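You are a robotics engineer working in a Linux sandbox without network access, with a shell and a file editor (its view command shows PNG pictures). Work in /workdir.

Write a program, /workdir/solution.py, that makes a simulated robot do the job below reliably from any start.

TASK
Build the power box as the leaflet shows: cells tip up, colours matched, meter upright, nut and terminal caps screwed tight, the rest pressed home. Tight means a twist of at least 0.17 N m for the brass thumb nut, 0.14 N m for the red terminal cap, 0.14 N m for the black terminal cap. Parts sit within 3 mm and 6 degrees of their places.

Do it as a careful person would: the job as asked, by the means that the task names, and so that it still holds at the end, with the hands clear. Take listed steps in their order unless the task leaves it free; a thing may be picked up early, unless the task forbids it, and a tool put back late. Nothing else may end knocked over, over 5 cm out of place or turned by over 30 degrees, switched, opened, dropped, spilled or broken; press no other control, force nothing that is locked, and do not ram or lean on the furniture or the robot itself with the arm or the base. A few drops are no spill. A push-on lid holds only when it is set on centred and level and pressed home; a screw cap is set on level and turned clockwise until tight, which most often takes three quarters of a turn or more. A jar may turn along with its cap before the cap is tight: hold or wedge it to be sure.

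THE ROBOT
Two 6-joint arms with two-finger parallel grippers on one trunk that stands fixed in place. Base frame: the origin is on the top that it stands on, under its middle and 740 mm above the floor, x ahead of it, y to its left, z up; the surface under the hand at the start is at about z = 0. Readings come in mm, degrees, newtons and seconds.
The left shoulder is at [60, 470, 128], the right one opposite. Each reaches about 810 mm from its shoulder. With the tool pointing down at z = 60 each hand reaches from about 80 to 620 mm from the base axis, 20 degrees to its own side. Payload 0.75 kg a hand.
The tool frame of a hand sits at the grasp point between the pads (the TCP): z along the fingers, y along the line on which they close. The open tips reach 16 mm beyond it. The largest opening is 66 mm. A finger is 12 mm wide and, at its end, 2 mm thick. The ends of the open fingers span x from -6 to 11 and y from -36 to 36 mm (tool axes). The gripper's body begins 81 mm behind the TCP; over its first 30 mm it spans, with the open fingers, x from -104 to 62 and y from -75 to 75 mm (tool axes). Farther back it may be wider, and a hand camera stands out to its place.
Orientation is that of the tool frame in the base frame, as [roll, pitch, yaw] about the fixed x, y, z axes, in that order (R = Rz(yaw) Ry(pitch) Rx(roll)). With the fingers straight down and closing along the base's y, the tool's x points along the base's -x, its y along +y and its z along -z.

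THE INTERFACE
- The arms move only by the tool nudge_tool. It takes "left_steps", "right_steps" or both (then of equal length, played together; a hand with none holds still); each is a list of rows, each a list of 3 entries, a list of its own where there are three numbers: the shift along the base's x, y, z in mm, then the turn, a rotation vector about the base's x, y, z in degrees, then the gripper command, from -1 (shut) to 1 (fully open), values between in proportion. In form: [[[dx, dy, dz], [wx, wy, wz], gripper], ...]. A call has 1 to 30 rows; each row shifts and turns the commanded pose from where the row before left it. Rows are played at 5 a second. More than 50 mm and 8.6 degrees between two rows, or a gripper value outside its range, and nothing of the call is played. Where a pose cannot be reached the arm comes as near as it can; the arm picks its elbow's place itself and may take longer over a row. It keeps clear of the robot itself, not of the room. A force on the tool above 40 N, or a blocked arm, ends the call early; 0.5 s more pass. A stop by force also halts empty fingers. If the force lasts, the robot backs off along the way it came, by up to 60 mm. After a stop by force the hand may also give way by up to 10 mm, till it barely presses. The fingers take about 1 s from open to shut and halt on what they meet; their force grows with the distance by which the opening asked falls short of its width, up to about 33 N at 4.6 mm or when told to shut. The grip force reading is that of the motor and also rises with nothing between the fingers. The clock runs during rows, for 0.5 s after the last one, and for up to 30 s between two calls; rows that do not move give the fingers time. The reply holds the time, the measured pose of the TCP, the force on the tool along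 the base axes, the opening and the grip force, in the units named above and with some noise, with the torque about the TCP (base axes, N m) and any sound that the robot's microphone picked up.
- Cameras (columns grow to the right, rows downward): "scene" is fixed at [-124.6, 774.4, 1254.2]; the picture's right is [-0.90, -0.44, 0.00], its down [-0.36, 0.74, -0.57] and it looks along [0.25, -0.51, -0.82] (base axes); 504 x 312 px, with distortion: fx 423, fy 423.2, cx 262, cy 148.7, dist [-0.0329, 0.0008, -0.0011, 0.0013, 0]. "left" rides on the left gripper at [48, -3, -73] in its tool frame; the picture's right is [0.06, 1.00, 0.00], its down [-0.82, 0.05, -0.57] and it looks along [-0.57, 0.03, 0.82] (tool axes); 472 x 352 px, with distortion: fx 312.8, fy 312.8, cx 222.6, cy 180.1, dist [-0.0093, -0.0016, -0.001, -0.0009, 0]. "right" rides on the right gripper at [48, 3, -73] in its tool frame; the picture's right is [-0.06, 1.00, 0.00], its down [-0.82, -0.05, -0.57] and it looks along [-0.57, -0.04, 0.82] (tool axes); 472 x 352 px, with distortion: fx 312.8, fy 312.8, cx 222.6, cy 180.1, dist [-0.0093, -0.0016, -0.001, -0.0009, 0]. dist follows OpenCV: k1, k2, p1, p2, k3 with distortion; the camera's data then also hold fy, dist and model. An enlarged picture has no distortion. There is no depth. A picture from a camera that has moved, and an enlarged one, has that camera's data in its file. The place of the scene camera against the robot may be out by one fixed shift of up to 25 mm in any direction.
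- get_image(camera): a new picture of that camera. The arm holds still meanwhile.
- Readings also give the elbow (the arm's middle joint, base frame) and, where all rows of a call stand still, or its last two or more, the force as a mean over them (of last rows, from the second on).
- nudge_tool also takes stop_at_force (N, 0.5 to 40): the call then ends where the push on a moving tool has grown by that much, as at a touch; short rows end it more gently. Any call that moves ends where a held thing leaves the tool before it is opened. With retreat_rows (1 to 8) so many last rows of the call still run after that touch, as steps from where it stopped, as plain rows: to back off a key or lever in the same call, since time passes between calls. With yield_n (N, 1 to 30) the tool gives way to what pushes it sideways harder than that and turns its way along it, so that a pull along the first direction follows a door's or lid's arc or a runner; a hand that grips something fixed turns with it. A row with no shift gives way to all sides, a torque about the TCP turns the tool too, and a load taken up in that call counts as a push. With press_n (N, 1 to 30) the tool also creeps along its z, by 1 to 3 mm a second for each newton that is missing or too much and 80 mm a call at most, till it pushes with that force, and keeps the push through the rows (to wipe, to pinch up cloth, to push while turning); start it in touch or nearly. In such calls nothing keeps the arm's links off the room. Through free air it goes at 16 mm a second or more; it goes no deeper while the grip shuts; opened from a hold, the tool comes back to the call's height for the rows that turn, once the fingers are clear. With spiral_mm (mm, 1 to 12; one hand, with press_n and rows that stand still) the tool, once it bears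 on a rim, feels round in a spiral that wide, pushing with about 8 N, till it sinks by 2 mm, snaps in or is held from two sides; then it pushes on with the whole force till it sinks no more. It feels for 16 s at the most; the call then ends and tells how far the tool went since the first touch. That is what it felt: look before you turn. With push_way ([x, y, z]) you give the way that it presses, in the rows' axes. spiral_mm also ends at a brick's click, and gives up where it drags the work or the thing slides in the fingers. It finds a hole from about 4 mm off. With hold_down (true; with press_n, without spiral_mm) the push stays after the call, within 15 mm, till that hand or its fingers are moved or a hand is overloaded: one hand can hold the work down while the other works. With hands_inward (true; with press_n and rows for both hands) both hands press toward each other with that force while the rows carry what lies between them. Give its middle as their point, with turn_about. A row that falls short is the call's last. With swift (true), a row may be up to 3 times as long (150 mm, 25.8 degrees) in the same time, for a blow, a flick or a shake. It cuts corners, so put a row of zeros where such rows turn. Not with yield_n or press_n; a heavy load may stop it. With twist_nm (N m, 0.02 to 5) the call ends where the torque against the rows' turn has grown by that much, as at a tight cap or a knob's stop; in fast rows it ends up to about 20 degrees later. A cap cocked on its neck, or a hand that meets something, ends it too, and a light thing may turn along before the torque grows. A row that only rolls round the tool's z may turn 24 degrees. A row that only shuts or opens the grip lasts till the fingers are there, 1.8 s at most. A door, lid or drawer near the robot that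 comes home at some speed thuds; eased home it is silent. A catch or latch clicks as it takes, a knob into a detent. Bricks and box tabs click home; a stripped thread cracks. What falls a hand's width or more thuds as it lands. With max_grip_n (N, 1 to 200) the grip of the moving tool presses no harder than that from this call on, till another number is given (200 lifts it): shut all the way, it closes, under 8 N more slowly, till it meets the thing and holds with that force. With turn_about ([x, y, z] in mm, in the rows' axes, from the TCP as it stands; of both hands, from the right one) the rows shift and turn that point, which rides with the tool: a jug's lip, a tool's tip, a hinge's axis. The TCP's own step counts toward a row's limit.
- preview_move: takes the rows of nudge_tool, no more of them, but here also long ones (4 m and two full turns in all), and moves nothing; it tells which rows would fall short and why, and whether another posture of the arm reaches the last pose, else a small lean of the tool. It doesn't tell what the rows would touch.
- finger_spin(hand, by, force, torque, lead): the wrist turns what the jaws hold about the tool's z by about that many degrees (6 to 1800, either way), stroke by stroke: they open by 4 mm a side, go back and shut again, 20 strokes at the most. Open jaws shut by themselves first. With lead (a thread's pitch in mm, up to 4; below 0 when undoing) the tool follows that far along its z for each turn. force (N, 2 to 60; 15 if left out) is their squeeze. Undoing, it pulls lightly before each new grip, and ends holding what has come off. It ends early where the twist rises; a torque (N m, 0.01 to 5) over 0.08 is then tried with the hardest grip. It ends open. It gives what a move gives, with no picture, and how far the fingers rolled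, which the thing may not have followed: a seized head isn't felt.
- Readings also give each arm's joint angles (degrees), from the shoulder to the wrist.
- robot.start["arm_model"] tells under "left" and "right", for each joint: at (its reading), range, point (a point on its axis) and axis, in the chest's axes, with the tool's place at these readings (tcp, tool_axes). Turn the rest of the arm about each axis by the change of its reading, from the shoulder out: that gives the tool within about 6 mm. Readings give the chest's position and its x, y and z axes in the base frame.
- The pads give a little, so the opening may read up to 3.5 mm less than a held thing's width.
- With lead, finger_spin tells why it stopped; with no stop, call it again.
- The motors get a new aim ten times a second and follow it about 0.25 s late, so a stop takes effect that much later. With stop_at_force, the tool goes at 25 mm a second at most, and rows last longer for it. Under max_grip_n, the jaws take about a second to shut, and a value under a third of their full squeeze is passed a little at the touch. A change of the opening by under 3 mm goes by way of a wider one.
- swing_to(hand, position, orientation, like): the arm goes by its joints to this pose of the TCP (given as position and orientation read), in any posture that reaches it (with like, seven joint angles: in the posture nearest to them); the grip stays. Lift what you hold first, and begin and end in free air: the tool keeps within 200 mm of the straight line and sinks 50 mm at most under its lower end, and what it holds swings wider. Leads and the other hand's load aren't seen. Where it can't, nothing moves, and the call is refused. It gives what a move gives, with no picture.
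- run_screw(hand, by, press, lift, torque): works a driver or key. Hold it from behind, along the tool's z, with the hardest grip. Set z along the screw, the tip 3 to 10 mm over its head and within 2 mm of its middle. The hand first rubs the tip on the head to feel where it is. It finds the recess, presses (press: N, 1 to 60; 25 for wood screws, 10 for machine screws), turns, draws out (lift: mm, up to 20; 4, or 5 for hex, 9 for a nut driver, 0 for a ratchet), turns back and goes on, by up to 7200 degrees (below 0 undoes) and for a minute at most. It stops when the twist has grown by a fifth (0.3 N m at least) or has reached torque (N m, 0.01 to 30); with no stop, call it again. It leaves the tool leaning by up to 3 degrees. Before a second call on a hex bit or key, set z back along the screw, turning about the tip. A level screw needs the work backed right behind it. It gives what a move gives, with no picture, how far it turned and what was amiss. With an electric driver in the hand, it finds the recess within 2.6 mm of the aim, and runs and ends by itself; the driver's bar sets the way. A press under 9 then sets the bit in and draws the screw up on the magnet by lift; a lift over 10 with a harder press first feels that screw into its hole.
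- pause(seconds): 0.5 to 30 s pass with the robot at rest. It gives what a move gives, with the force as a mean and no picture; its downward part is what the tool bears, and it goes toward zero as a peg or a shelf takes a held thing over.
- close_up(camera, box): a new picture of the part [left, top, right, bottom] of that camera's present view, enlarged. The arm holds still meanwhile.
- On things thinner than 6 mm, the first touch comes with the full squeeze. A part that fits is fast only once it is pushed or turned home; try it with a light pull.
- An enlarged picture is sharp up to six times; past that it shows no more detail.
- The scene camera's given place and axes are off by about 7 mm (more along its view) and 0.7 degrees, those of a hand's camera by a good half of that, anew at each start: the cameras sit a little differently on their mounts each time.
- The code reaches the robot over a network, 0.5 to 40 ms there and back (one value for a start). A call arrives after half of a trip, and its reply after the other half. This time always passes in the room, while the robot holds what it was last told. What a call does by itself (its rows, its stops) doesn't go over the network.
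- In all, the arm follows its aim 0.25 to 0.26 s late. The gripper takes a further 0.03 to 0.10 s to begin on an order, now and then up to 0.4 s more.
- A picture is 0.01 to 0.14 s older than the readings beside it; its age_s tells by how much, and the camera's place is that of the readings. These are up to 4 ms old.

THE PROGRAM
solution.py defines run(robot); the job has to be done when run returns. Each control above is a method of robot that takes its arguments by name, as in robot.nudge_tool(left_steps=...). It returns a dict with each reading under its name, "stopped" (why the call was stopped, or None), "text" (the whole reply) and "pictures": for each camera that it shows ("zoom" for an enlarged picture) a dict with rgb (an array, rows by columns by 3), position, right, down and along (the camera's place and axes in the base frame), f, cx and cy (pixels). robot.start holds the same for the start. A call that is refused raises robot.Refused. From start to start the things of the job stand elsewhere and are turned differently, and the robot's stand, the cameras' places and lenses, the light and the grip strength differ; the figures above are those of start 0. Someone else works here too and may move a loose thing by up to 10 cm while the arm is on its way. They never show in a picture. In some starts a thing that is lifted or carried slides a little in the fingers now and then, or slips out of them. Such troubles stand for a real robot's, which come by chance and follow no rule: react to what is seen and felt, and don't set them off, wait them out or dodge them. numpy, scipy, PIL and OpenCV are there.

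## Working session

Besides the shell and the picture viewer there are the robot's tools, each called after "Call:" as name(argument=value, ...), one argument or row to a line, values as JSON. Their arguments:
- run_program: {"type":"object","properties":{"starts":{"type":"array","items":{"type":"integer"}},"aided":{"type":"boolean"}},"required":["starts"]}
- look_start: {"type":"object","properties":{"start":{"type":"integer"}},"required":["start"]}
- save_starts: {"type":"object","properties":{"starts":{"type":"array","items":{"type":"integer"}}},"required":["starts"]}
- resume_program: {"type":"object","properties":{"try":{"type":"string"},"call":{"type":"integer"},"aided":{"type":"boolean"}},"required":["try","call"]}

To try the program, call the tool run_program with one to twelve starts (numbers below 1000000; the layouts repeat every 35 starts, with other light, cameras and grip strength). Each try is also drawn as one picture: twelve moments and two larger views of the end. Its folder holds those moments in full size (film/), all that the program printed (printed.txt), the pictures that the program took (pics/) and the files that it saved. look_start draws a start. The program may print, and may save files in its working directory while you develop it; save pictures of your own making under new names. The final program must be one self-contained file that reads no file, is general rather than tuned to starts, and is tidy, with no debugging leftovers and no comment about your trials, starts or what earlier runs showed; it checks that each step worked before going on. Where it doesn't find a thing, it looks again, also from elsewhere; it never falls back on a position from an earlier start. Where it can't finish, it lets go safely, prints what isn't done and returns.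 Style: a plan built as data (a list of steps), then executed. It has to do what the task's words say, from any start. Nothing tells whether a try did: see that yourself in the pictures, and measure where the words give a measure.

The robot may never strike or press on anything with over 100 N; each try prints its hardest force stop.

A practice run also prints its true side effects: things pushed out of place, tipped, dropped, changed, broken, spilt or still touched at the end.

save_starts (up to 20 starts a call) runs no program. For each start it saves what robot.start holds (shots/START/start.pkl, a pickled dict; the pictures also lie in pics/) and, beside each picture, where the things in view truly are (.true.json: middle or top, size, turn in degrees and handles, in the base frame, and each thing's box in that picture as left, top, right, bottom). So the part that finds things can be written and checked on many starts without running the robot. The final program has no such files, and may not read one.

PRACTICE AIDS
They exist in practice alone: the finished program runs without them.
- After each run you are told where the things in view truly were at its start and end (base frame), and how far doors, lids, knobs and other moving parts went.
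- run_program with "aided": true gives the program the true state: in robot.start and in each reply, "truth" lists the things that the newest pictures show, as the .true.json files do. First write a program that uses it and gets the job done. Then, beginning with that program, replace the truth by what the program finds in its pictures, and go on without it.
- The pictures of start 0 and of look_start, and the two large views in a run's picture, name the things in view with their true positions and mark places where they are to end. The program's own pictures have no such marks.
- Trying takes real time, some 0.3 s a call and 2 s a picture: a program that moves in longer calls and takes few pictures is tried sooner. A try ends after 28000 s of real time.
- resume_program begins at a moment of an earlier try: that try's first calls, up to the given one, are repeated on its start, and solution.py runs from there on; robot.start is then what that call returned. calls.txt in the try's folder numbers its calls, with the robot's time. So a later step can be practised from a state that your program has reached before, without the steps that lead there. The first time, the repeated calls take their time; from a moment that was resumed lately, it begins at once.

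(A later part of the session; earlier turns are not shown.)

Call:
run_program(
  starts=[245,256,257,260,261,262,263,264,265,266,269,270],
  aided=true,
)

```text
start 245: the program ran to its end; ended at 1560 s after 1296 calls; force stops 0; side effects: none; picture: runs/039_start245/film.png
truly, at the start (base frame, mm): power box base middle [360.0, -29.0, 53.0], turned -89.0 degrees; battery cell middle [239.0, 62.0, 33.0], turned 71.0 degrees; battery cell middle [370.0, 309.0, 38.0], turned 142.0 degrees; battery cell middle [195.0, 253.0, 33.0], turned 93.0 degrees; battery cell middle [101.0, 184.0, 33.0], turned 83.0 degrees; battery cell middle [216.0, 156.0, 33.0], turned 106.0 degrees; battery cell middle [111.0, -69.0, 33.0], turned -42.0 degrees; contact plate middle [234.0, -86.0, 14.0], turned -98.0 degrees; brass thumb nut middle [458.0, 11.0, 8.0], turned -93.0 degrees; red fuse middle [465.0, 307.0, 17.0], turned -48.0 degrees; blue fuse middle [216.0, -1.0, 17.0], turned -49.0 degrees; yellow fuse middle [220.0, 105.0, 17.0], turned 138.0 degrees; relay middle [97.0, 130.0, 18.0], turned -140.0 degrees; relay middle [295.0, 398.0, 18.0], turned 44.0 degrees; finned charger middle [210.0, 402.0, 8.0], turned 95.0 degrees; power box hood middle [391.0, -274.0, 68.0], turned -90.0 degrees
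truly, at the end (base frame, mm): power box base middle [359.0, -29.0, 53.0], turned -88.0 degrees; battery cell middle [383.0, 49.0, 52.0], turned 93.0 degrees; battery cell middle [331.0, -4.0, 52.0], turned 112.0 degrees; battery cell middle [329.0, 48.0, 52.0], turned 54.0 degrees; brass thumb nut middle [357.0, 22.0, 100.0], turned 147.0 degrees; red fuse middle [332.0, -36.0, 38.0], turned -89.0 degrees; yellow fuse middle [333.0, -78.0, 38.0], turned 92.0 degrees; relay middle [385.0, -39.0, 41.0], turned -178.0 degrees; relay middle [386.0, -72.0, 40.0], turned 2.0 degrees; finned charger middle [361.0, -109.0, 49.0], turned -87.0 degrees; power box hood middle [359.0, -29.0, 80.0], turned -88.0 degrees; volt meter middle [389.0, -102.0, 115.0], turned -88.0 degrees; charging outlet middle [333.0, -104.0, 115.0], turned -88.0 degrees; switch knob middle [360.0, -65.0, 125.0], turned 178.0 degrees; red terminal cap middle [326.0, 40.0, 129.0], turned -126.0 degrees; black terminal cap middle [386.0, 42.0, 129.0], turned 9.0 degrees

start 256: the program ran to its end; ended at 1514 s after 1315 calls; force stops 0; side effects: none; picture: runs/039_start256/film.png
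truly, at the start (base frame, mm): power box base middle [364.0, -1.0, 53.0], turned -93.0 degrees; battery cell middle [429.0, 414.0, 38.0], turned 89.0 degrees; battery cell middle [364.0, 188.0, 33.0], turned 60.0 degrees; battery cell middle [265.0, 236.0, 38.0], turned -71.0 degrees; battery cell middle [51.0, 270.0, 33.0], turned -133.0 degrees; battery cell middle [274.0, 188.0, 33.0], turned -132.0 degrees; battery cell middle [248.0, 76.0, 33.0], turned 149.0 degrees; contact plate middle [224.0, -147.0, 14.0], turned -106.0 degrees; brass thumb nut middle [141.0, -114.0, 8.0], turned -68.0 degrees; red fuse middle [126.0, 27.0, 17.0], turned 0.0 degrees; blue fuse middle [244.0, 139.0, 17.0], turned 9.0 degrees; yellow fuse middle [185.0, 59.0, 17.0], turned 146.0 degrees; relay middle [158.0, 216.0, 18.0], turned 144.0 degrees; relay middle [188.0, 306.0, 18.0], turned 95.0 degrees; finned charger middle [182.0, 135.0, 8.0], turned 161.0 degrees; power box hood middle [410.0, -272.0, 68.0], turned -21.0 degrees
truly, at the end (base frame, mm): power box base middle [358.0, 0.0, 53.0], turned -94.0 degrees; battery cell middle [388.0, 49.0, 52.0], turned 95.0 degrees; battery cell middle [333.0, 27.0, 52.0], turned -107.0 degrees; battery cell middle [336.0, 79.0, 52.0], turned 144.0 degrees; battery cell middle [335.0, 53.0, 52.0], turned 168.0 degrees; red fuse middle [330.0, -4.0, 38.0], turned -94.0 degrees; yellow fuse middle [327.0, -46.0, 38.0], turned 86.0 degrees; finned charger middle [352.0, -80.0, 49.0], turned 86.0 degrees; power box hood middle [358.0, 0.0, 80.0], turned -94.0 degrees; volt meter middle [380.0, -76.0, 115.0], turned -94.0 degrees; charging outlet middle [324.0, -72.0, 115.0], turned -94.0 degrees; switch knob middle [355.0,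 -36.0, 125.0], turned 15.0 degrees; red terminal cap middle [333.0, 72.0, 129.0], turned -54.0 degrees; black terminal cap middle [393.0, 68.0, 129.0], turned -151.0 degrees; funnel lid middle [400.0, 475.0, 14.0], turned -90.0 degrees; charcoal cartridge middle [305.0, 525.0, 22.0], turned -90.0 degrees

start 257: the program ran to its end; ended at 1401 s after 1178 calls; force stops 0; side effects: none; picture: runs/039_start257/film.png
truly, at the start (base frame, mm): power box base middle [345.0, -10.0, 53.0], turned -90.0 degrees; battery cell middle [454.0, 298.0, 33.0], turned -146.0 degrees; battery cell middle [508.0, 272.0, 33.0], turned 54.0 degrees; battery cell middle [179.0, 165.0, 33.0], turned -61.0 degrees; battery cell middle [473.0, 189.0, 9.0], turned -94.0 degrees; battery cell middle [209.0, 214.0, 9.0], turned -83.0 degrees; battery cell middle [146.0, 205.0, 33.0], turned -156.0 degrees; contact plate middle [329.0, -216.0, 14.0], turned -98.0 degrees; brass thumb nut middle [165.0, -147.0, 8.0], turned 32.0 degrees; blue fuse middle [350.0, 329.0, 22.0], turned 5.0 degrees; yellow fuse middle [390.0, 412.0, 17.0], turned -8.0 degrees; relay middle [219.0, 53.0, 18.0], turned 62.0 degrees; relay middle [102.0, 6.0, 18.0], turned 127.0 degrees; finned charger middle [460.0, 87.0, 8.0], turned -56.0 degrees; power box hood middle [487.0, -313.0, 68.0], turned -81.0 degrees; volt meter middle [363.0, -332.0, 13.0], turned -121.0 degrees
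truly, at the end (base frame, mm): power box base middle [344.0, -10.0, 53.0], turned -90.0 degrees; battery cell middle [316.0, 67.0, 52.0], turned 84.0 degrees; battery cell middle [317.0, 15.0, 52.0], turned -56.0 degrees; finned charger middle [345.0, -90.0, 49.0], turned -89.0 degrees; power box hood middle [344.0, -10.0, 80.0], turned -90.0 degrees; volt meter middle [373.0, -84.0, 115.0], turned -89.0 degrees; charging outlet middle [317.0, -84.0, 115.0], turned 90.0 degrees; switch knob middle [344.0, -46.0, 125.0], turned -7.0 degrees; red terminal cap middle [314.0, 60.0, 129.0], turned -79.0 degrees; black terminal cap middle [374.0, 60.0, 129.0], turned 109.0 degrees; charcoal cartridge middle [355.0, 475.0, 22.0], turned -90.0 degrees; funnel lid middle [450.0, 425.0, 14.0], turned -90.0 degrees; gravel cartridge middle [260.0, 475.0, 22.0], turned -90.0 degrees; thumb nut middle [455.0, 505.0, 8.0], turned -90.0 degrees; sand cartridge middle [355.0, 565.0, 22.0], turned -90.0 degrees; steel cup middle [260.0, 565.0, 26.0], turned -90.0 degrees

start 260: the program ran to its end; ended at 1293 s after 1169 calls; force stops 0; side effects: none; picture: runs/039_start260/film.png
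truly, at the start (base frame, mm): power box base middle [334.0, 25.0, 53.0], turned 87.0 degrees; battery cell middle [232.0, 82.0, 33.0], turned 37.0 degrees; battery cell middle [331.0, 424.0, 33.0], turned -171.0 degrees; battery cell middle [154.0, 138.0, 33.0], turned 147.0 degrees; battery cell middle [371.0, 460.0, 33.0], turned -164.0 degrees; battery cell middle [178.0, 279.0, 33.0], turned 72.0 degrees; battery cell middle [131.0, 331.0, 33.0], turned 171.0 degrees; contact plate middle [194.0, -67.0, 14.0], turned -110.0 degrees; brass thumb nut middle [267.0, -151.0, 8.0], turned -131.0 degrees; red fuse middle [221.0, 386.0, 17.0], turned 129.0 degrees; blue fuse middle [567.0, 345.0, 17.0], turned 36.0 degrees; yellow fuse middle [455.0, 136.0, 17.0], turned 106.0 degrees; relay middle [190.0, 29.0, 18.0], turned -75.0 degrees; relay middle [450.0, -71.0, 18.0], turned -41.0 degrees; finned charger middle [269.0, 196.0, 13.0], turned 87.0 degrees; power box hood middle [403.0, -208.0, 68.0], turned -94.0 degrees
truly, at the end (base frame, mm): power box base middle [334.0, 25.0, 53.0], turned 87.0 degrees; yellow fuse middle [363.0, 72.0, 38.0], turned 87.0 degrees; finned charger middle [338.0, 105.0, 49.0], turned 87.0 degrees; power box hood middle [334.0, 25.0, 80.0], turned 87.0 degrees; volt meter middle [310.0, 101.0, 115.0], turned 87.0 degrees; charging outlet middle [366.0, 98.0, 115.0], turned -94.0 degrees; switch knob middle [336.0, 61.0, 125.0], turned -113.0 degrees; red terminal cap middle [360.0, -46.0, 129.0], turned -85.0 degrees; black terminal cap middle [300.0, -43.0, 129.0], turned 47.0 degrees; charcoal cartridge middle [355.0, 525.0, 22.0], turned -90.0 degrees; funnel lid middle [450.0, 475.0, 14.0], turned -90.0 degrees; gravel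 cartridge middle [260.0, 525.0, 22.0], turned -90.0 degrees; parts holder middle [357.0, 287.0, 10.0], turned -92.0 degrees; thumb nut middle [455.0, 555.0, 8.0], turned -90.0 degrees; sand cartridge middle [355.0, 615.0, 22.0], turned -90.0 degrees; steel cup middle [260.0, 615.0, 26.0], turned -90.0 degrees

start 261: the program ran to its end; ended at 1163 s after 1017 calls; force stops 0; side effects: none; picture: runs/039_start261/film.png
truly, at the start (base frame, mm): power box base middle [345.0, -16.0, 53.0], turned 84.0 degrees; battery cell middle [381.0, 127.0, 33.0], turned -99.0 degrees; battery cell middle [480.0, 252.0, 33.0], turned -107.0 degrees; battery cell middle [155.0, 70.0, 33.0], turned -21.0 degrees; battery cell middle [165.0, 238.0, 33.0], turned -164.0 degrees; battery cell middle [309.0, 378.0, 33.0], turned -103.0 degrees; contact plate middle [238.0, -216.0, 14.0], turned -91.0 degrees; brass thumb nut middle [269.0, -479.0, 8.0], turned 48.0 degrees; red fuse middle [149.0, 140.0, 17.0], turned -42.0 degrees; blue fuse middle [476.0, 195.0, 17.0], turned -153.0 degrees; yellow fuse middle [369.0, 209.0, 22.0], turned -68.0 degrees; relay middle [184.0, 313.0, 18.0], turned 112.0 degrees; relay middle [231.0, 79.0, 18.0], turned -149.0 degrees; finned charger middle [477.0, 85.0, 8.0], turned -172.0 degrees; power box hood middle [519.0, -324.0, 68.0], turned 23.0 degrees; volt meter middle [147.0, -300.0, 13.0], turned -38.0 degrees
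truly, at the end (base frame, mm): power box base middle [343.0, -17.0, 53.0], turned 83.0 degrees; battery cell middle [361.0, -97.0, 52.0], turned -39.0 degrees; battery cell middle [313.0, -39.0, 52.0], turned -137.0 degrees; battery cell middle [307.0, -91.0, 52.0], turned -164.0 degrees; blue fuse middle [373.0, 7.0, 38.0], turned 83.0 degrees; yellow fuse middle [375.0, 27.0, 38.0], turned 82.0 degrees; relay middle [318.0, -3.0, 40.0], turned 84.0 degrees; relay middle [323.0, 30.0, 41.0], turned 174.0 degrees; finned charger middle [353.0, 62.0, 49.0], turned -98.0 degrees; power box hood middle [343.0, -17.0, 80.0], turned 83.0 degrees; volt meter middle [325.0, 60.0, 115.0], turned 83.0 degrees; charging outlet middle [380.0, 53.0, 115.0], turned -97.0 degrees; switch knob middle [348.0, 19.0, 125.0], turned -154.0 degrees; red terminal cap middle [364.0, -90.0, 129.0], turned 61.0 degrees; black terminal cap middle [304.0, -83.0, 129.0], turned 159.0 degrees; charcoal cartridge middle [355.0, 475.0, 22.0], turned -90.0 degrees

start 262: the program ran to its end; ended at 1332 s after 1118 calls; force stops 0; side effects: none; picture: runs/039_start262/film.png
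truly, at the start (base frame, mm): power box base middle [348.0, -18.0, 53.0], turned -89.0 degrees; battery cell middle [184.0, 228.0, 33.0], turned -165.0 degrees; battery cell middle [217.0, 127.0, 9.0], turned 128.0 degrees; battery cell middle [159.0, 319.0, 33.0], turned 26.0 degrees; battery cell middle [268.0, 402.0, 33.0], turned 78.0 degrees; battery cell middle [462.0, -35.0, 33.0], turned -88.0 degrees; contact plate middle [272.0, -215.0, 14.0], turned -99.0 degrees; brass thumb nut middle [62.0, -180.0, 8.0], turned 13.0 degrees; red fuse middle [225.0, 301.0, 17.0], turned 61.0 degrees; yellow fuse middle [491.0, 297.0, 17.0], turned -114.0 degrees; relay middle [466.0, 66.0, 18.0], turned 64.0 degrees; relay middle [204.0, 351.0, 18.0], turned -46.0 degrees; finned charger middle [176.0, -30.0, 8.0], turned 91.0 degrees; power box hood middle [552.0, -339.0, 68.0], turned -38.0 degrees; volt meter middle [460.0, -86.0, 13.0], turned 46.0 degrees; charging outlet middle [96.0, -294.0, 13.0], turned 123.0 degrees
truly, at the end (base frame, mm): power box base middle [346.0, -17.0, 53.0], turned -89.0 degrees; battery cell middle [317.0, 59.0, 52.0], turned 157.0 degrees; battery cell middle [371.0, 61.0, 52.0], turned 24.0 degrees; battery cell middle [319.0, 33.0, 52.0], turned 61.0 degrees; battery cell middle [373.0, 8.0, 52.0], turned -26.0 degrees; contact plate middle [345.0, 33.0, 89.0], turned -88.0 degrees; relay middle [373.0, -28.0, 40.0], turned 91.0 degrees; finned charger middle [348.0, -97.0, 49.0], turned -88.0 degrees; power box hood middle [346.0, -17.0, 80.0], turned -89.0 degrees; volt meter middle [376.0, -91.0, 115.0], turned -89.0 degrees; charging outlet middle [320.0, -92.0, 115.0], turned 91.0 degrees; switch knob middle [347.0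, -53.0, 125.0], turned -144.0 degrees; red terminal cap middle [315.0, 52.0, 129.0], turned 175.0 degrees; black terminal cap middle [375.0, 53.0, 129.0], turned 86.0 degrees; charcoal cartridge middle [355.0, 475.0, 22.0], turned -90.0 degrees; funnel lid middle [450.0, 425.0, 14.0], turned -90.0 degrees

start 263: the program ran to its end; ended at 1414 s after 1186 calls; force stops 0; side effects: none; picture: runs/039_start263/film.png
truly, at the start (base frame, mm): power box base middle [340.0, -18.0, 53.0], turned -91.0 degrees; battery cell middle [114.0, -14.0, 33.0], turned 152.0 degrees; battery cell middle [257.0, 385.0, 9.0], turned -2.0 degrees; battery cell middle [464.0, 220.0, 33.0], turned 98.0 degrees; battery cell middle [339.0, 245.0, 38.0], turned -104.0 degrees; battery cell middle [133.0, 37.0, 33.0], turned -92.0 degrees; battery cell middle [330.0, 136.0, 33.0], turned 19.0 degrees; contact plate middle [263.0, -204.0, 14.0], turned -93.0 degrees; brass thumb nut middle [178.0, -174.0, 8.0], turned 124.0 degrees; red fuse middle [105.0, 80.0, 17.0], turned 1.0 degrees; blue fuse middle [497.0, 250.0, 17.0], turned -170.0 degrees; yellow fuse middle [292.0, 412.0, 17.0], turned 54.0 degrees; relay middle [565.0, 282.0, 18.0], turned 103.0 degrees; relay middle [202.0, 214.0, 18.0], turned -68.0 degrees; finned charger middle [333.0, 355.0, 8.0], turned -90.0 degrees; power box hood middle [469.0, -336.0, 68.0], turned 97.0 degrees
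truly, at the end (base frame, mm): power box base middle [340.0, -18.0, 53.0], turned -91.0 degrees; battery cell middle [313.0, 33.0, 52.0], turned -159.0 degrees; battery cell middle [313.0, 7.0, 52.0], turned -144.0 degrees; battery cell middle [367.0, 7.0, 52.0], turned -9.0 degrees; battery cell middle [367.0, 59.0, 52.0], turned -124.0 degrees; battery cell middle [313.0, 59.0, 52.0], turned -137.0 degrees; battery cell middle [367.0, 33.0, 52.0], turned 60.0 degrees; contact plate middle [340.0, 33.0, 89.0], turned -90.0 degrees; red fuse middle [312.0, -24.0, 38.0], turned -91.0 degrees; blue fuse middle [312.0, -45.0, 38.0], turned 89.0 degrees; yellow fuse middle [312.0, -66.0, 38.0], turned 89.0 degrees; relay middle [366.0, -30.0, 40.0], turned -91.0 degrees; finned charger middle [339.0, -98.0, 49.0], turned 89.0 degrees; power box hood middle [340.0, -18.0, 80.0], turned -91.0 degrees; volt meter middle [367.0, -93.0, 115.0], turned -91.0 degrees; charging outlet middle [311.0, -92.0, 115.0], turned 90.0 degrees

start 264: the program ran to its end; ended at 1113 s after 982 calls; force stops 0; side effects: none; picture: runs/039_start264/film.png
truly, at the start (base frame, mm): power box base middle [332.0, -1.0, 53.0], turned -87.0 degrees; battery cell middle [270.0, 190.0, 38.0], turned -77.0 degrees; battery cell middle [425.0, 98.0, 33.0], turned -112.0 degrees; battery cell middle [481.0, 153.0, 33.0], turned 9.0 degrees; battery cell middle [111.0, 75.0, 33.0], turned 139.0 degrees; battery cell middle [574.0, 284.0, 33.0], turned 17.0 degrees; battery cell middle [425.0, 48.0, 33.0], turned -6.0 degrees; contact plate middle [129.0, -99.0, 14.0], turned -81.0 degrees; brass thumb nut middle [319.0, -245.0, 8.0], turned 120.0 degrees; red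 fuse middle [160.0, 103.0, 17.0], turned 41.0 degrees; blue fuse middle [228.0, 123.0, 17.0], turned 107.0 degrees; yellow fuse middle [464.0, 103.0, 17.0], turned 7.0 degrees; relay middle [200.0, 43.0, 18.0], turned 67.0 degrees; relay middle [389.0, 386.0, 18.0], turned -168.0 degrees; finned charger middle [444.0, -148.0, 8.0], turned 178.0 degrees; power box hood middle [495.0, -351.0, 68.0], turned 102.0 degrees
truly, at the end (base frame, mm): power box base middle [331.0, 0.0, 53.0], turned -87.0 degrees; battery cell middle [356.0, 27.0, 52.0], turned -143.0 degrees; battery cell middle [302.0, 23.0, 52.0], turned -111.0 degrees; battery cell middle [354.0, 79.0, 52.0], turned 135.0 degrees; battery cell middle [301.0, 50.0, 52.0], turned -141.0 degrees; battery cell middle [300.0, 76.0, 52.0], turned 138.0 degrees; red fuse middle [303.0, -7.0, 38.0], turned 93.0 degrees; blue fuse middle [304.0, -28.0, 38.0], turned 93.0 degrees; yellow fuse middle [305.0, -49.0, 38.0], turned -87.0 degrees; finned charger middle [335.0, -80.0, 49.0], turned -87.0 degrees; power box hood middle [331.0, 0.0, 80.0], turned -88.0 degrees; volt meter middle [362.0, -73.0, 115.0], turned -87.0 degrees; charging outlet middle [306.0, -75.0, 115.0], turned 92.0 degrees; switch knob middle [332.0, -36.0, 125.0], turned -104.0 degrees; red terminal cap middle [298.0, 69.0, 129.0], turned -77.0 degrees; black terminal cap middle [358.0, 71.0, 129.0], turned 17.0 degrees

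start 265: the program ran to its end; ended at 1557 s after 1332 calls; force stops 3, the hardest at 44 N; side effects: none; picture: runs/039_start265/film.png
truly, at the start (base frame, mm): power box base middle [266.0, 21.0, 53.0], turned -38.0 degrees; battery cell middle [386.0, 368.0, 9.0], turned -178.0 degrees; battery cell middle [289.0, 366.0, 9.0], turned -165.0 degrees; battery cell middle [371.0, 408.0, 9.0], turned 122.0 degrees; battery cell middle [450.0, 182.0, 33.0], turned 78.0 degrees; battery cell middle [194.0, 299.0, 33.0], turned 159.0 degrees; battery cell middle [450.0, 132.0, 33.0], turned -28.0 degrees; contact plate middle [337.0, -226.0, 14.0], turned -63.0 degrees; brass thumb nut middle [457.0, -111.0, 8.0], turned -26.0 degrees; red fuse middle [404.0, 210.0, 22.0], turned 155.0 degrees; blue fuse middle [193.0, 371.0, 17.0], turned 127.0 degrees; yellow fuse middle [198.0, 182.0, 17.0], turned 87.0 degrees; relay middle [480.0, 261.0, 13.0], turned 124.0 degrees; relay middle [121.0, 249.0, 18.0], turned -113.0 degrees; finned charger middle [345.0, 221.0, 33.0], turned -137.0 degrees; power box hood middle [503.0, -303.0, 68.0], turned 1.0 degrees
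truly, at the end (base frame, mm): power box base middle [266.0, 21.0, 53.0], turned -38.0 degrees; battery cell middle [189.0, 48.0, 52.0], turned 45.0 degrees; battery cell middle [229.0, 15.0, 52.0], turned 115.0 degrees; battery cell middle [222.0, 90.0, 52.0], turned 126.0 degrees; battery cell middle [209.0, 32.0, 52.0], turned -103.0 degrees; brass thumb nut middle [226.0, 53.0, 100.0], turned -64.0 degrees; red fuse middle [254.0, -3.0, 38.0], turned 141.0 degrees; blue fuse middle [270.0, -17.0, 38.0], turned -39.0 degrees; yellow fuse middle [287.0, -30.0, 39.0], turned 142.0 degrees; relay middle [316.0, 14.0, 40.0], turned -38.0 degrees; relay middle [290.0, 35.0, 40.0], turned -39.0 degrees; finned charger middle [329.0, -28.0, 49.0], turned -39.0 degrees; power box hood middle [266.0, 21.0, 80.0], turned -38.0 degrees; volt meter middle [341.0, -3.0, 115.0], turned -37.0 degrees; charging outlet middle [307.0, -47.0, 115.0], turned -38.0 degrees; switch knob middle [294.0, -1.0, 125.0], turned 52.0 degrees

start 266: the program ran to its end; ended at 1428 s after 1420 calls; force stops 0; side effects: none; picture: runs/039_start266/film.png
truly, at the start (base frame, mm): power box base middle [371.0, 20.0, 53.0], turned -96.0 degrees; battery cell middle [182.0, 129.0, 33.0], turned 152.0 degrees; battery cell middle [512.0, 293.0, 33.0], turned -61.0 degrees; battery cell middle [570.0, 327.0, 33.0], turned 143.0 degrees; battery cell middle [121.0, 135.0, 33.0], turned -44.0 degrees; battery cell middle [252.0, 159.0, 38.0], turned 42.0 degrees; contact plate middle [313.0, -170.0, 14.0], turned -66.0 degrees; brass thumb nut middle [455.0, -138.0, 8.0], turned 161.0 degrees; red fuse middle [191.0, 220.0, 17.0], turned -45.0 degrees; blue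 fuse middle [85.0, -15.0, 17.0], turned -134.0 degrees; yellow fuse middle [265.0, 3.0, 17.0], turned -80.0 degrees; relay middle [165.0, 269.0, 18.0], turned 107.0 degrees; relay middle [478.0, 229.0, 13.0], turned -71.0 degrees; finned charger middle [186.0, 14.0, 8.0], turned -54.0 degrees; power box hood middle [387.0, -314.0, 68.0], turned -4.0 degrees; volt meter middle [210.0, -412.0, 13.0], turned 23.0 degrees
truly, at the end (base frame, mm): power box base middle [371.0, 21.0, 53.0], turned -96.0 degrees; battery cell middle [351.0, 101.0, 52.0], turned 108.0 degrees; battery cell middle [349.0, 74.0, 52.0], turned -71.0 degrees; battery cell middle [403.0, 69.0, 52.0], turned 156.0 degrees; battery cell middle [346.0, 49.0, 52.0], turned -66.0 degrees; battery cell middle [400.0, 44.0, 52.0], turned 161.0 degrees; contact plate middle [376.0, 72.0, 89.0], turned 85.0 degrees; brass thumb nut middle [376.0, 72.0, 100.0], turned 98.0 degrees; red fuse middle [343.0, 18.0, 38.0], turned -96.0 degrees; blue fuse middle [341.0, -3.0, 38.0], turned 84.0 degrees; yellow fuse middle [339.0, -24.0, 38.0], turned -96.0 degrees; relay middle [396.0, 8.0, 40.0], turned 85.0 degrees; relay middle [392.0, -25.0, 41.0], turned -5.0 degrees; finned charger middle [363.0, -59.0, 49.0], turned -96.0 degrees; power box hood middle [386.0, -232.0, 55.0], turned 25.0 degrees; volt meter middle [210.0, -412.0, 13.0], turned 23.0 degrees
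capped

start 269: the program ran to its end; ended at 1556 s after 1370 calls; force stops 0; side effects: none; picture: runs/039_start269/film.png
truly, at the start (base frame, mm): power box base middle [340.0, 33.0, 53.0], turned -95.0 degrees; battery cell middle [189.0, 455.0, 33.0], turned -9.0 degrees; battery cell middle [471.0, 191.0, 33.0], turned 82.0 degrees; battery cell middle [341.0, 457.0, 33.0], turned 176.0 degrees; battery cell middle [440.0, 61.0, 33.0], turned -50.0 degrees; battery cell middle [480.0, 312.0, 33.0], turned 17.0 degrees; battery cell middle [434.0, 359.0, 38.0], turned 94.0 degrees; contact plate middle [296.0, -145.0, 14.0], turned -126.0 degrees; brass thumb nut middle [215.0, -229.0, 8.0], turned -29.0 degrees; red fuse middle [469.0, 141.0, 17.0], turned 60.0 degrees; blue fuse middle [376.0, 170.0, 17.0], turned 88.0 degrees; yellow fuse middle [248.0, 340.0, 22.0], turned -107.0 degrees; relay middle [174.0, 38.0, 18.0], turned -98.0 degrees; relay middle [129.0, 266.0, 18.0], turned 166.0 degrees; finned charger middle [195.0, 171.0, 8.0], turned 0.0 degrees; power box hood middle [500.0, -311.0, 68.0], turned -19.0 degrees
truly, at the end (base frame, mm): power box base middle [338.0, 35.0, 53.0], turned -96.0 degrees; battery cell middle [319.0, 114.0, 52.0], turned 46.0 degrees; battery cell middle [372.0, 109.0, 52.0], turned -55.0 degrees; battery cell middle [316.0, 88.0, 52.0], turned 84.0 degrees; battery cell middle [314.0, 62.0, 52.0], turned 40.0 degrees; contact plate middle [342.0, 85.0, 89.0], turned 85.0 degrees; red fuse middle [311.0, 32.0, 38.0], turned 85.0 degrees; blue fuse middle [308.0, 11.0, 39.0], turned 84.0 degrees; power box hood middle [330.0, 30.0, 86.0], turned -93.0 degrees; volt meter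 middle [352.0, -46.0, 120.0], turned -94.0 degrees; charging outlet middle [297.0, -43.0, 117.0], turned -93.0 degrees; switch knob middle [326.0, -7.0, 130.0], turned -160.0 degrees; red terminal cap middle [301.0, 100.0, 136.0], turned -111.0 degrees; black terminal cap middle [361.0, 97.0, 139.0], turned 81.0 degrees; charcoal cartridge middle [355.0, 525.0, 22.0], turned -90.0 degrees; funnel lid middle [450.0, 475.0, 14.0], turned -90.0 degrees

start 270: the program ran to its end; ended at 1050 s after 940 calls; force stops 0; side effects: none; picture: runs/039_start270/film.png
truly, at the start (base frame, mm): power box base middle [355.0, 35.0, 53.0], turned -90.0 degrees; battery cell middle [122.0, 354.0, 33.0], turned 72.0 degrees; battery cell middle [203.0, 67.0, 33.0], turned 23.0 degrees; battery cell middle [118.0, 291.0, 33.0], turned -64.0 degrees; battery cell middle [486.0, 302.0, 33.0], turned -165.0 degrees; battery cell middle [474.0, 245.0, 33.0], turned -96.0 degrees; battery cell middle [406.0, 398.0, 33.0], turned -40.0 degrees; contact plate middle [281.0, -149.0, 14.0], turned -106.0 degrees; brass thumb nut middle [428.0, -106.0, 8.0], turned -8.0 degrees; red fuse middle [241.0, 141.0, 17.0], turned -120.0 degrees; blue fuse middle [325.0, 255.0, 22.0], turned -67.0 degrees; yellow fuse middle [480.0, 92.0, 17.0], turned 1.0 degrees; relay middle [259.0, 34.0, 18.0], turned -15.0 degrees; relay middle [153.0, 162.0, 18.0], turned -128.0 degrees; finned charger middle [278.0, 440.0, 8.0], turned -147.0 degrees; power box hood middle [417.0, -256.0, 68.0], turned -85.0 degrees
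truly, at the end (base frame, mm): power box base middle [354.0, 36.0, 53.0], turned -89.0 degrees; battery cell middle [326.0, 87.0, 52.0], turned -86.0 degrees; battery cell middle [380.0, 113.0, 52.0], turned -95.0 degrees; battery cell middle [327.0, 61.0, 52.0], turned -81.0 degrees; brass thumb nut middle [354.0, 87.0, 100.0], turned 78.0 degrees; blue fuse middle [327.0, 9.0, 38.0], turned -89.0 degrees; yellow fuse middle [327.0, -12.0, 38.0], turned -90.0 degrees; relay middle [380.0, 25.0, 40.0], turned -180.0 degrees; finned charger middle [355.0, -44.0, 49.0], turned 91.0 degrees; power box hood middle [354.0, 36.0, 80.0], turned -89.0 degrees; volt meter middle [383.0, -38.0, 116.0], turned -94.0 degrees; charging outlet middle [327.0, -38.0, 115.0], turned -89.0 degrees; switch knob middle [355.0, 0.0, 125.0], turned 141.0 degrees; red terminal cap middle [323.0, 106.0, 129.0], turned -76.0 degrees; black terminal cap middle [383.0, 106.0, 129.0], turned 68.0 degrees; charcoal cartridge middle [355.0, 525.0, 22.0], turned -90.0 degrees
```

```bash
cd /workdir; ./st 039; ./ends 039; cat rng
```

```text
039_start245: ?| cel@114 t| cel@155 t| cel@182 t| cel@213 t| cel@247 t| cel@284 t| pla@320 [329:fingers missed the plate ]t| nut@365 [381:nut slipped out of the fin]?Ptwwwwwww| redf@501 t| bluf@534 t| yelf@566 t| rel@598 t| rel@625 Pt| cha@668 P[697:charger slipped out of the]?P[831:charger slipped out of the]?[865:charger slipped out of the]?Pt| hoo@947 tp| kno@992 t(pop)p| out@1036 t| met@1062 t| redc@1095 t(pop)w(pop)wwwwp| blac@1177 t(pop)wwww(pop)wpp end@1296
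039_start256: ?| cel@119 t| cel@147 t| cel@180 t| cel@212 t| cel@245 tttttttttt[392:cell did not go in ]Pt| cel@434 t| pla@475 t| nut@501 twwwwwww| redf@601 t| bluf@632 t| yelf@662 t| rel@692 Pt| rel@743 t| cha@772 P[798:charger is not where it wa]?Ptttt[908:charger has turned in the ]P[924:charger is not where it wa]?Pt| hoo@985 tp| kno@1029 t| out@1055 tp| met@1086 tp| redc@1118 t(pop)wwwwwp| blac@1210 (pop)twwwwwpp end@1315
039_start257: ?| cel@164 t| cel@200 t| cel@229 tp| cel@269 t| cel@312 [327:fingers missed the cell ]t| cel@363 Pt| pla@416 t| nut@451 twwwwwww| redf@543 t| bluf@572 Pt| yelf@626 t| rel@655 t| rel@686 t| cha@718 P[743:charger is not where it wa]?Pt| hoo@804 tp| kno@845 t(pop)p| out@888 t| met@923 tp| redc@963 ttt(pop)wwwwwp| blac@1071 t(pop)wwwwwpp end@1178
039_start260: ?| cel@206 t| cel@240 [248:cell slipped out of the fi]?t| cel@303 t| cel@335 t| cel@367 t| cel@396 Pt| pla@444 t| nut@471 twwwwwww| redf@561 t| bluf@590 t| yelf@624 t| rel@652 t| rel@679 t| cha@716 [725:charger is not where it wa]?Pt| hoo@793 tp| kno@832 tp| out@870 tp| met@909 t(pop)pp| redc@965 t(pop)wwwwwp| blac@1062 t(pop)wwwwwpp end@1169
039_start261: ?| cel@128 t| cel@164 t| cel@200 t| cel@229 t| cel@268 t| cel@303 t| pla@344 t| nut@380 twwwwwww| redf@478 t| bluf@513 t| yelf@542 t| rel@580 t| rel@609 t| cha@634 Pt| hoo@692 tp| kno@731 t| out@756 t| met@787 t| redc@815 [817:red cap is not where it wa]?tt(pop)wwwwwp| blac@925 t(pop)wwwwwpp end@1017
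039_start262: ?| cel@184 t| cel@227 t| cel@261 t| cel@295 t| cel@336 t| cel@373 t| pla@414 t| nut@440 [448:nut slipped out of the fin]?Ptwwwwwww| redf@571 t| bluf@603 t| yelf@638 t| rel@665 t| rel@705 t| cha@738 Pt| hoo@793 tp| kno@831 t(pop)p| out@873 t| met@895 t| redc@926 t(pop)wwwwwp| blac@1010 t(pop)w(pop)wwwwpp end@1118
039_start263: ?| cel@187 t| cel@223 t| cel@259 t| cel@299 t| cel@329 t| cel@370 Pt| pla@420 ttt| nut@469 twwwwwww| redf@569 t| bluf@604 t| yelf@634 [636:yellow fuse is not where i]?Pt| rel@702 Pt| rel@753 t| cha@785 Pt| hoo@849 Ptp| kno@907 t(pop)p| out@948 t| met@972 t| redc@995 t(pop)wwwwwp| blac@1080 tw(pop)wwwwpp end@1186
039_start264: ?| cel@125 t| cel@153 t| cel@183 t| cel@220 tp| cel@270 t| cel@308 t| pla@334 t| nut@360 twwwwwww| redf@443 t| bluf@476 t| yelf@515 t| rel@540 t| rel@571 t| cha@605 Pt| hoo@653 tp| kno@699 t| out@726 t| met@749 t| redc@784 t(pop)wwwwwp| blac@874 t(pop)wwwwwpp end@982
039_start265: ?| cel@219 t| cel@246 t| cel@283 t| cel@323 Pt| cel@374 t| cel@404 (F)[421:left arm was stopped: stop](F)[436:left arm was stopped: stop](F)[450:left arm was stopped: stop][465:cell slipped out of the fi]?[490:cell slipped out of the fi]?[517:cell slipped out of the fi]?[545:cell slipped out of the fi]?t| pla@594 t| nut@621 twwwwwww| redf@710 t| bluf@744 t| yelf@770 t| rel@804 t| rel@836 P[863:relay is not where it was ]?t| cha@930 t| hoo@972 tp| kno@1017 t| out@1051 tt(pop)p| met@1094 tp| redc@1133 ttw(pop)wwwwp| blac@1234 t(pop)wwwwwpp end@1332
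039_start266: ?| cel@192 [200:cell slipped out of the fi]?t| cel@241 t| cel@272 t| cel@306 t| cel@332 t| cel@372 t| pla@408 t| nut@438 twwwwwwww| redf@543 t| bluf@579 t| yelf@614 t| rel@642 t| rel@676 Ptttttttttt[850:relay did not go in ]Pt| cha@899 Ptt| hoo@967 [972:hood is not where it was s]???CAPPED end@1420
039_start269: ?| cel@162 t| cel@193 t| cel@221 t| cel@252 t| cel@288 t| cel@327 t| pla@368 t| nut@396 twwwwwww| redf@485 t| bluf@519 t| yelf@551 t| rel@583 t| rel@612 t| cha@643 PttppC[761:charger does not sit in it]tppC[821:charger does not sit in it]tp| hoo@863 tp| kno@906 tt[948:knob has turned in the fin]Pt(pop)p| out@1013 tp| met@1049 t| redc@1073 t(pop)wwwwwp| blac@1156 tt(pop)wwwwwpppppRESEATtpp end@1370
039_start270: ?| cel@115 t| cel@148 t| cel@185 t| cel@225 t| cel@255 t| cel@293 t| pla@329 t| nut@359 twwwwwww| redf@441 t| bluf@465 t| yelf@498 t| rel@523 t| rel@553 t| cha@584 Pt| hoo@630 tp| kno@669 t| out@693 t| met@725 t| redc@756 twwwww(pop)p| blac@844 t(pop)wwwwwpp end@940
245:10 256:10 257:10 260:10 261:10 262:10 263:10 264:10 265:10 266:0 269:9 270:10 
#!/bin/bash
# rng RUN_START from to : log by call numbers; Q=1 drops calls
f=/workdir/runs/${1/_/_start}/log.txt
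awk -v a=$2 -v b=$3 '$1>=a&&$1<=b' $f | sed -E 's/ +(left|right) joints allow[^]]*\]//g; s/> nudge_ \{.(l|r)(eft|ight)_steps.: /> \1{/; s/ \/? ?stops so far.*//; s/ +/ /g; s/^ ?([0-9]+) [0-9.]+ /\1 /' | awk '/ settle /{s=1;next} s&&/ > /&&!/STOP|heard/{s=0;next} {s=0;print}' | grep -v -E "${X:-witness}" | awk -v q=${Q:-0} '!(q&&/ > /&&!/STOP|heard/)' | cut -c1-${W:-170}
```

```bash
cd /workdir && W=220 ./rng 039_266 955 976; cat v.py
```

```text
955 > r{1} [347.25 -50.6 91.73] F [ 1.7 4. -2.1] M [0.35, 0.11, 0.15] w 15.3 25.1 
956 over [-1.2 0.4 19.1 | -0.1 0.4 0.1] [0.3 0.19] 10.8
956 TRUTH charger [-0.81 2.29 16. ] yaw -96.0 tilt 2 [35.0, 92.0] carrier [371.0, 21.0, 53.0] -96.0
957 > r{4} [346.35 -50.54 84.08] F [-2.9 -6.8 4.5] M [-0.07, 0.07, -0.19] w 15.3 25.0 
957 sink 12.09 left 4.6 bearing 3.26
958 > r{2} [346.29 -50.31 83.55] F [-2. -3.2 6.4] M [-0.13, 0.15, -0.22] w 15.3 25.1 
958 sink 4.6 left 4.07 bearing 4.17
959 > r{2} [345.88 -50.35 82.41] F [2.7 7.2 6.5] M [-0.1, 0.03, -0.19] w 15.3 25.0 
959 SUNK charger 1 2.08 [-0.9 -0.6 9.9 | -0.2 -0.4 0.2] drift [-1.19 -0.6 ]
960 > r{2} [345.66 -50.69 81.19] F [-1.3 1.4 12. ] M [-0.31, 0.05, -0.27] w 15.3 25.0 
960 pushed 4.0 [-0.7 -0.6 8.8 | 0.0 -0.1 -0.1] 8.58
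961 > r{2} [345.68 -50.7 80.8 ] F [-1.4 2.4 12.1] M [-0.33, 0.09, -0.31] w 15.3 25.0 
961 pushed 4.0 [-0.7 -0.6 8.4 | 0.0 -0.1 -0.2] 8.45
962 > r{2} [344.73 -51. 75.63] F [ 0.5 4.3 14.7] M [-0.13, 0.16, -0.31] w 15.3 24.9 heard: snap
962 pushed 7.5 [-0.4 -1.6 3.2 | 0.0 -0.1 0.3] 10.46
963 > r{1} [344.84 -50.9 75.44] F [ 2.5 8.2 -1.3] M [-0.27, 0.0, -0.16] w 15.3 24.8 
964 gauge view 352 0.77 [-0.17 0. 0.12 -0.06 -1.17 0.25]
965 sight view 353 0.43 197 [-0.3 0.37 0.62 -0.03 0.19 -0.32] [373.9 26.8 -0.5 | -0.1 0.1 -96.0]
965 entered [-0.3 -0.3 3.1 | 1.3 0.2 0.5] ['snap']
965 TRUTH charger [0.4 0.41 1. ] yaw -96.0 tilt 0 [21.0, 76.0] carrier [371.0, 21.0, 53.0] -96.0
966 > r{1} [344.81 -51.1 75.53] F [ 0.8 -0.1 -2.5] M [0.33, 0.12, 0.19] w 20.2 0.1 
967 > r{5} [319.65 -49.02 115.46] F [ 1.7 3.9 -6.5] M [0.29, 0.12, 0.22] w 20.2 0.0 
967 ===== 14 hood
967 route knob 41 [('right', '[547.9 -230.5 20.2 | -180.0 -17.5 72.2]', '[365.8 -12.9 135.7 | -179.9 -18.0 38.9]')]
967 route knob 46 [('right', '[547.9 -230.5 20.2 | -180.0 -17.5 72.2]', '[369.7 -15.0 135.7 | -179.9 -18.1 83.9]')]
967 route outlet 31 [('right', '[145.9 -132.5 31.8 | -179.6 8.5 -85.0]', '[338.9 -43.5 133.8 | 179.9 9.0 -126.1]')]
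967 route outlet 40 [('right', '[146.0 -132.9 34.8 | -179.6 8.5 -85.0]', '[338.7 -43.9 136.7 | 179.9 9.0 -126.1]')]
967 route meter 36 [('right', '[212.5 -403.9 30.2 | -176.4 -18.6 -173.5]', '[392.1 -55.4 132.1 | -179.9 -18.0 68.9]')]
967 route meter 45 [('right', '[211.1 -402.6 33.9 | -176.9 -10.5 -157.9]', '[393.7 -54.6 135.8 | -179.9 -9.1 84.0]')]
967 route red cap 55 [('right', '[214.6 -288.2 17.4 | 179.4 -36.1 -130.0]', '[345.0 94.0 136.1 | -179.8 -36.0 38.9]')]
967 route red cap 60 [('right', '[214.6 -288.2 17.4 | 179.4 -36.1 -130.0]', '[345.0 94.0 136.1 | -179.8 -36.0 38.9]')]
967 route black cap 60 [('right', '[81.9 -250.4 17.4 | 180.0 -36.3 -46.6]', '[408.3 85.1 136.0 | -179.8 -36.0 68.9]')]
967 route black cap 66 [('right', '[81.9 -250.4 17.4 | 180.0 -36.3 -46.6]', '[404.7 87.7 136.0 | -179.8 -36.0 38.9]')]
967 route hood 60 [('right', '[384.4 -316.7 134.9 | -179.9 -36.1 85.1]', '[365.7 27.4 146.0 | -179.9 -35.9 -6.1]')]
967 travel right [ 72.14 41.88 44.71 -42.04 84.2 -104.1 ] level 0 0 slack 8.08
968 > r{24} [365.32 28. 171.5 ] F [ -5.7 -19.2 -5.4] M [0.22, -0.11, 0.16] w 20.2 0.0 
969 sight view 354 0.65 157 [-0.68 1.23 0.62 -0.06 -0.3 0.27] [373.2 28.0 0.2 | 0.2 0.0 -95.8]
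969 travel right [ 4.83 -5.08 115.75 31.33 69.26 83.15] level 190 0 slack 7.53
970 > r{30} [ 401.68 -312.15 202.05] F [11.5 3.3 2.5] M [-0.2, 0.26, 0.14] w 24.2 0.1 
971 > r{7} [ 384.53 -340.71 168.31] F [ 1.1 -1.2 5.8] M [0.0, 0.37, 0.17] w 24.2 0.1 
972 locate hood view 355 0.06 0.65 known 0.64 best hood 0.12 [-3.26 -1.46 0.1 -0.21 -0.15 1.31] [381.9 -309.8 0.6 | -0.1 -0.1 -3.6]
972 TROUBLE the hood is not where it was seen 
972 travel right [ 28.3 -4.61 69.96 30.82 98.23 110.4 ] level 0 0 slack 12.0
973 > r{9} [ 318.97 -212.08 404.33] F [-1.7 -1.4 -8.3] M [0.1, -0.31, -0.21] w 65.7 0.1 
exec(open('/workdir/dev.py').read())
ims=[]
for a in sys.argv[2:]:
    r,ns=a.split(':');ov=not ns.endswith('n');ims+=show(r.replace('_','_start'),[int(n) for n in ns.rstrip('n').split(',')],ret=True,overlay=ov)
c=int(sys.argv[1]);sheet(ims,c,w=min(1400,472*c))
```

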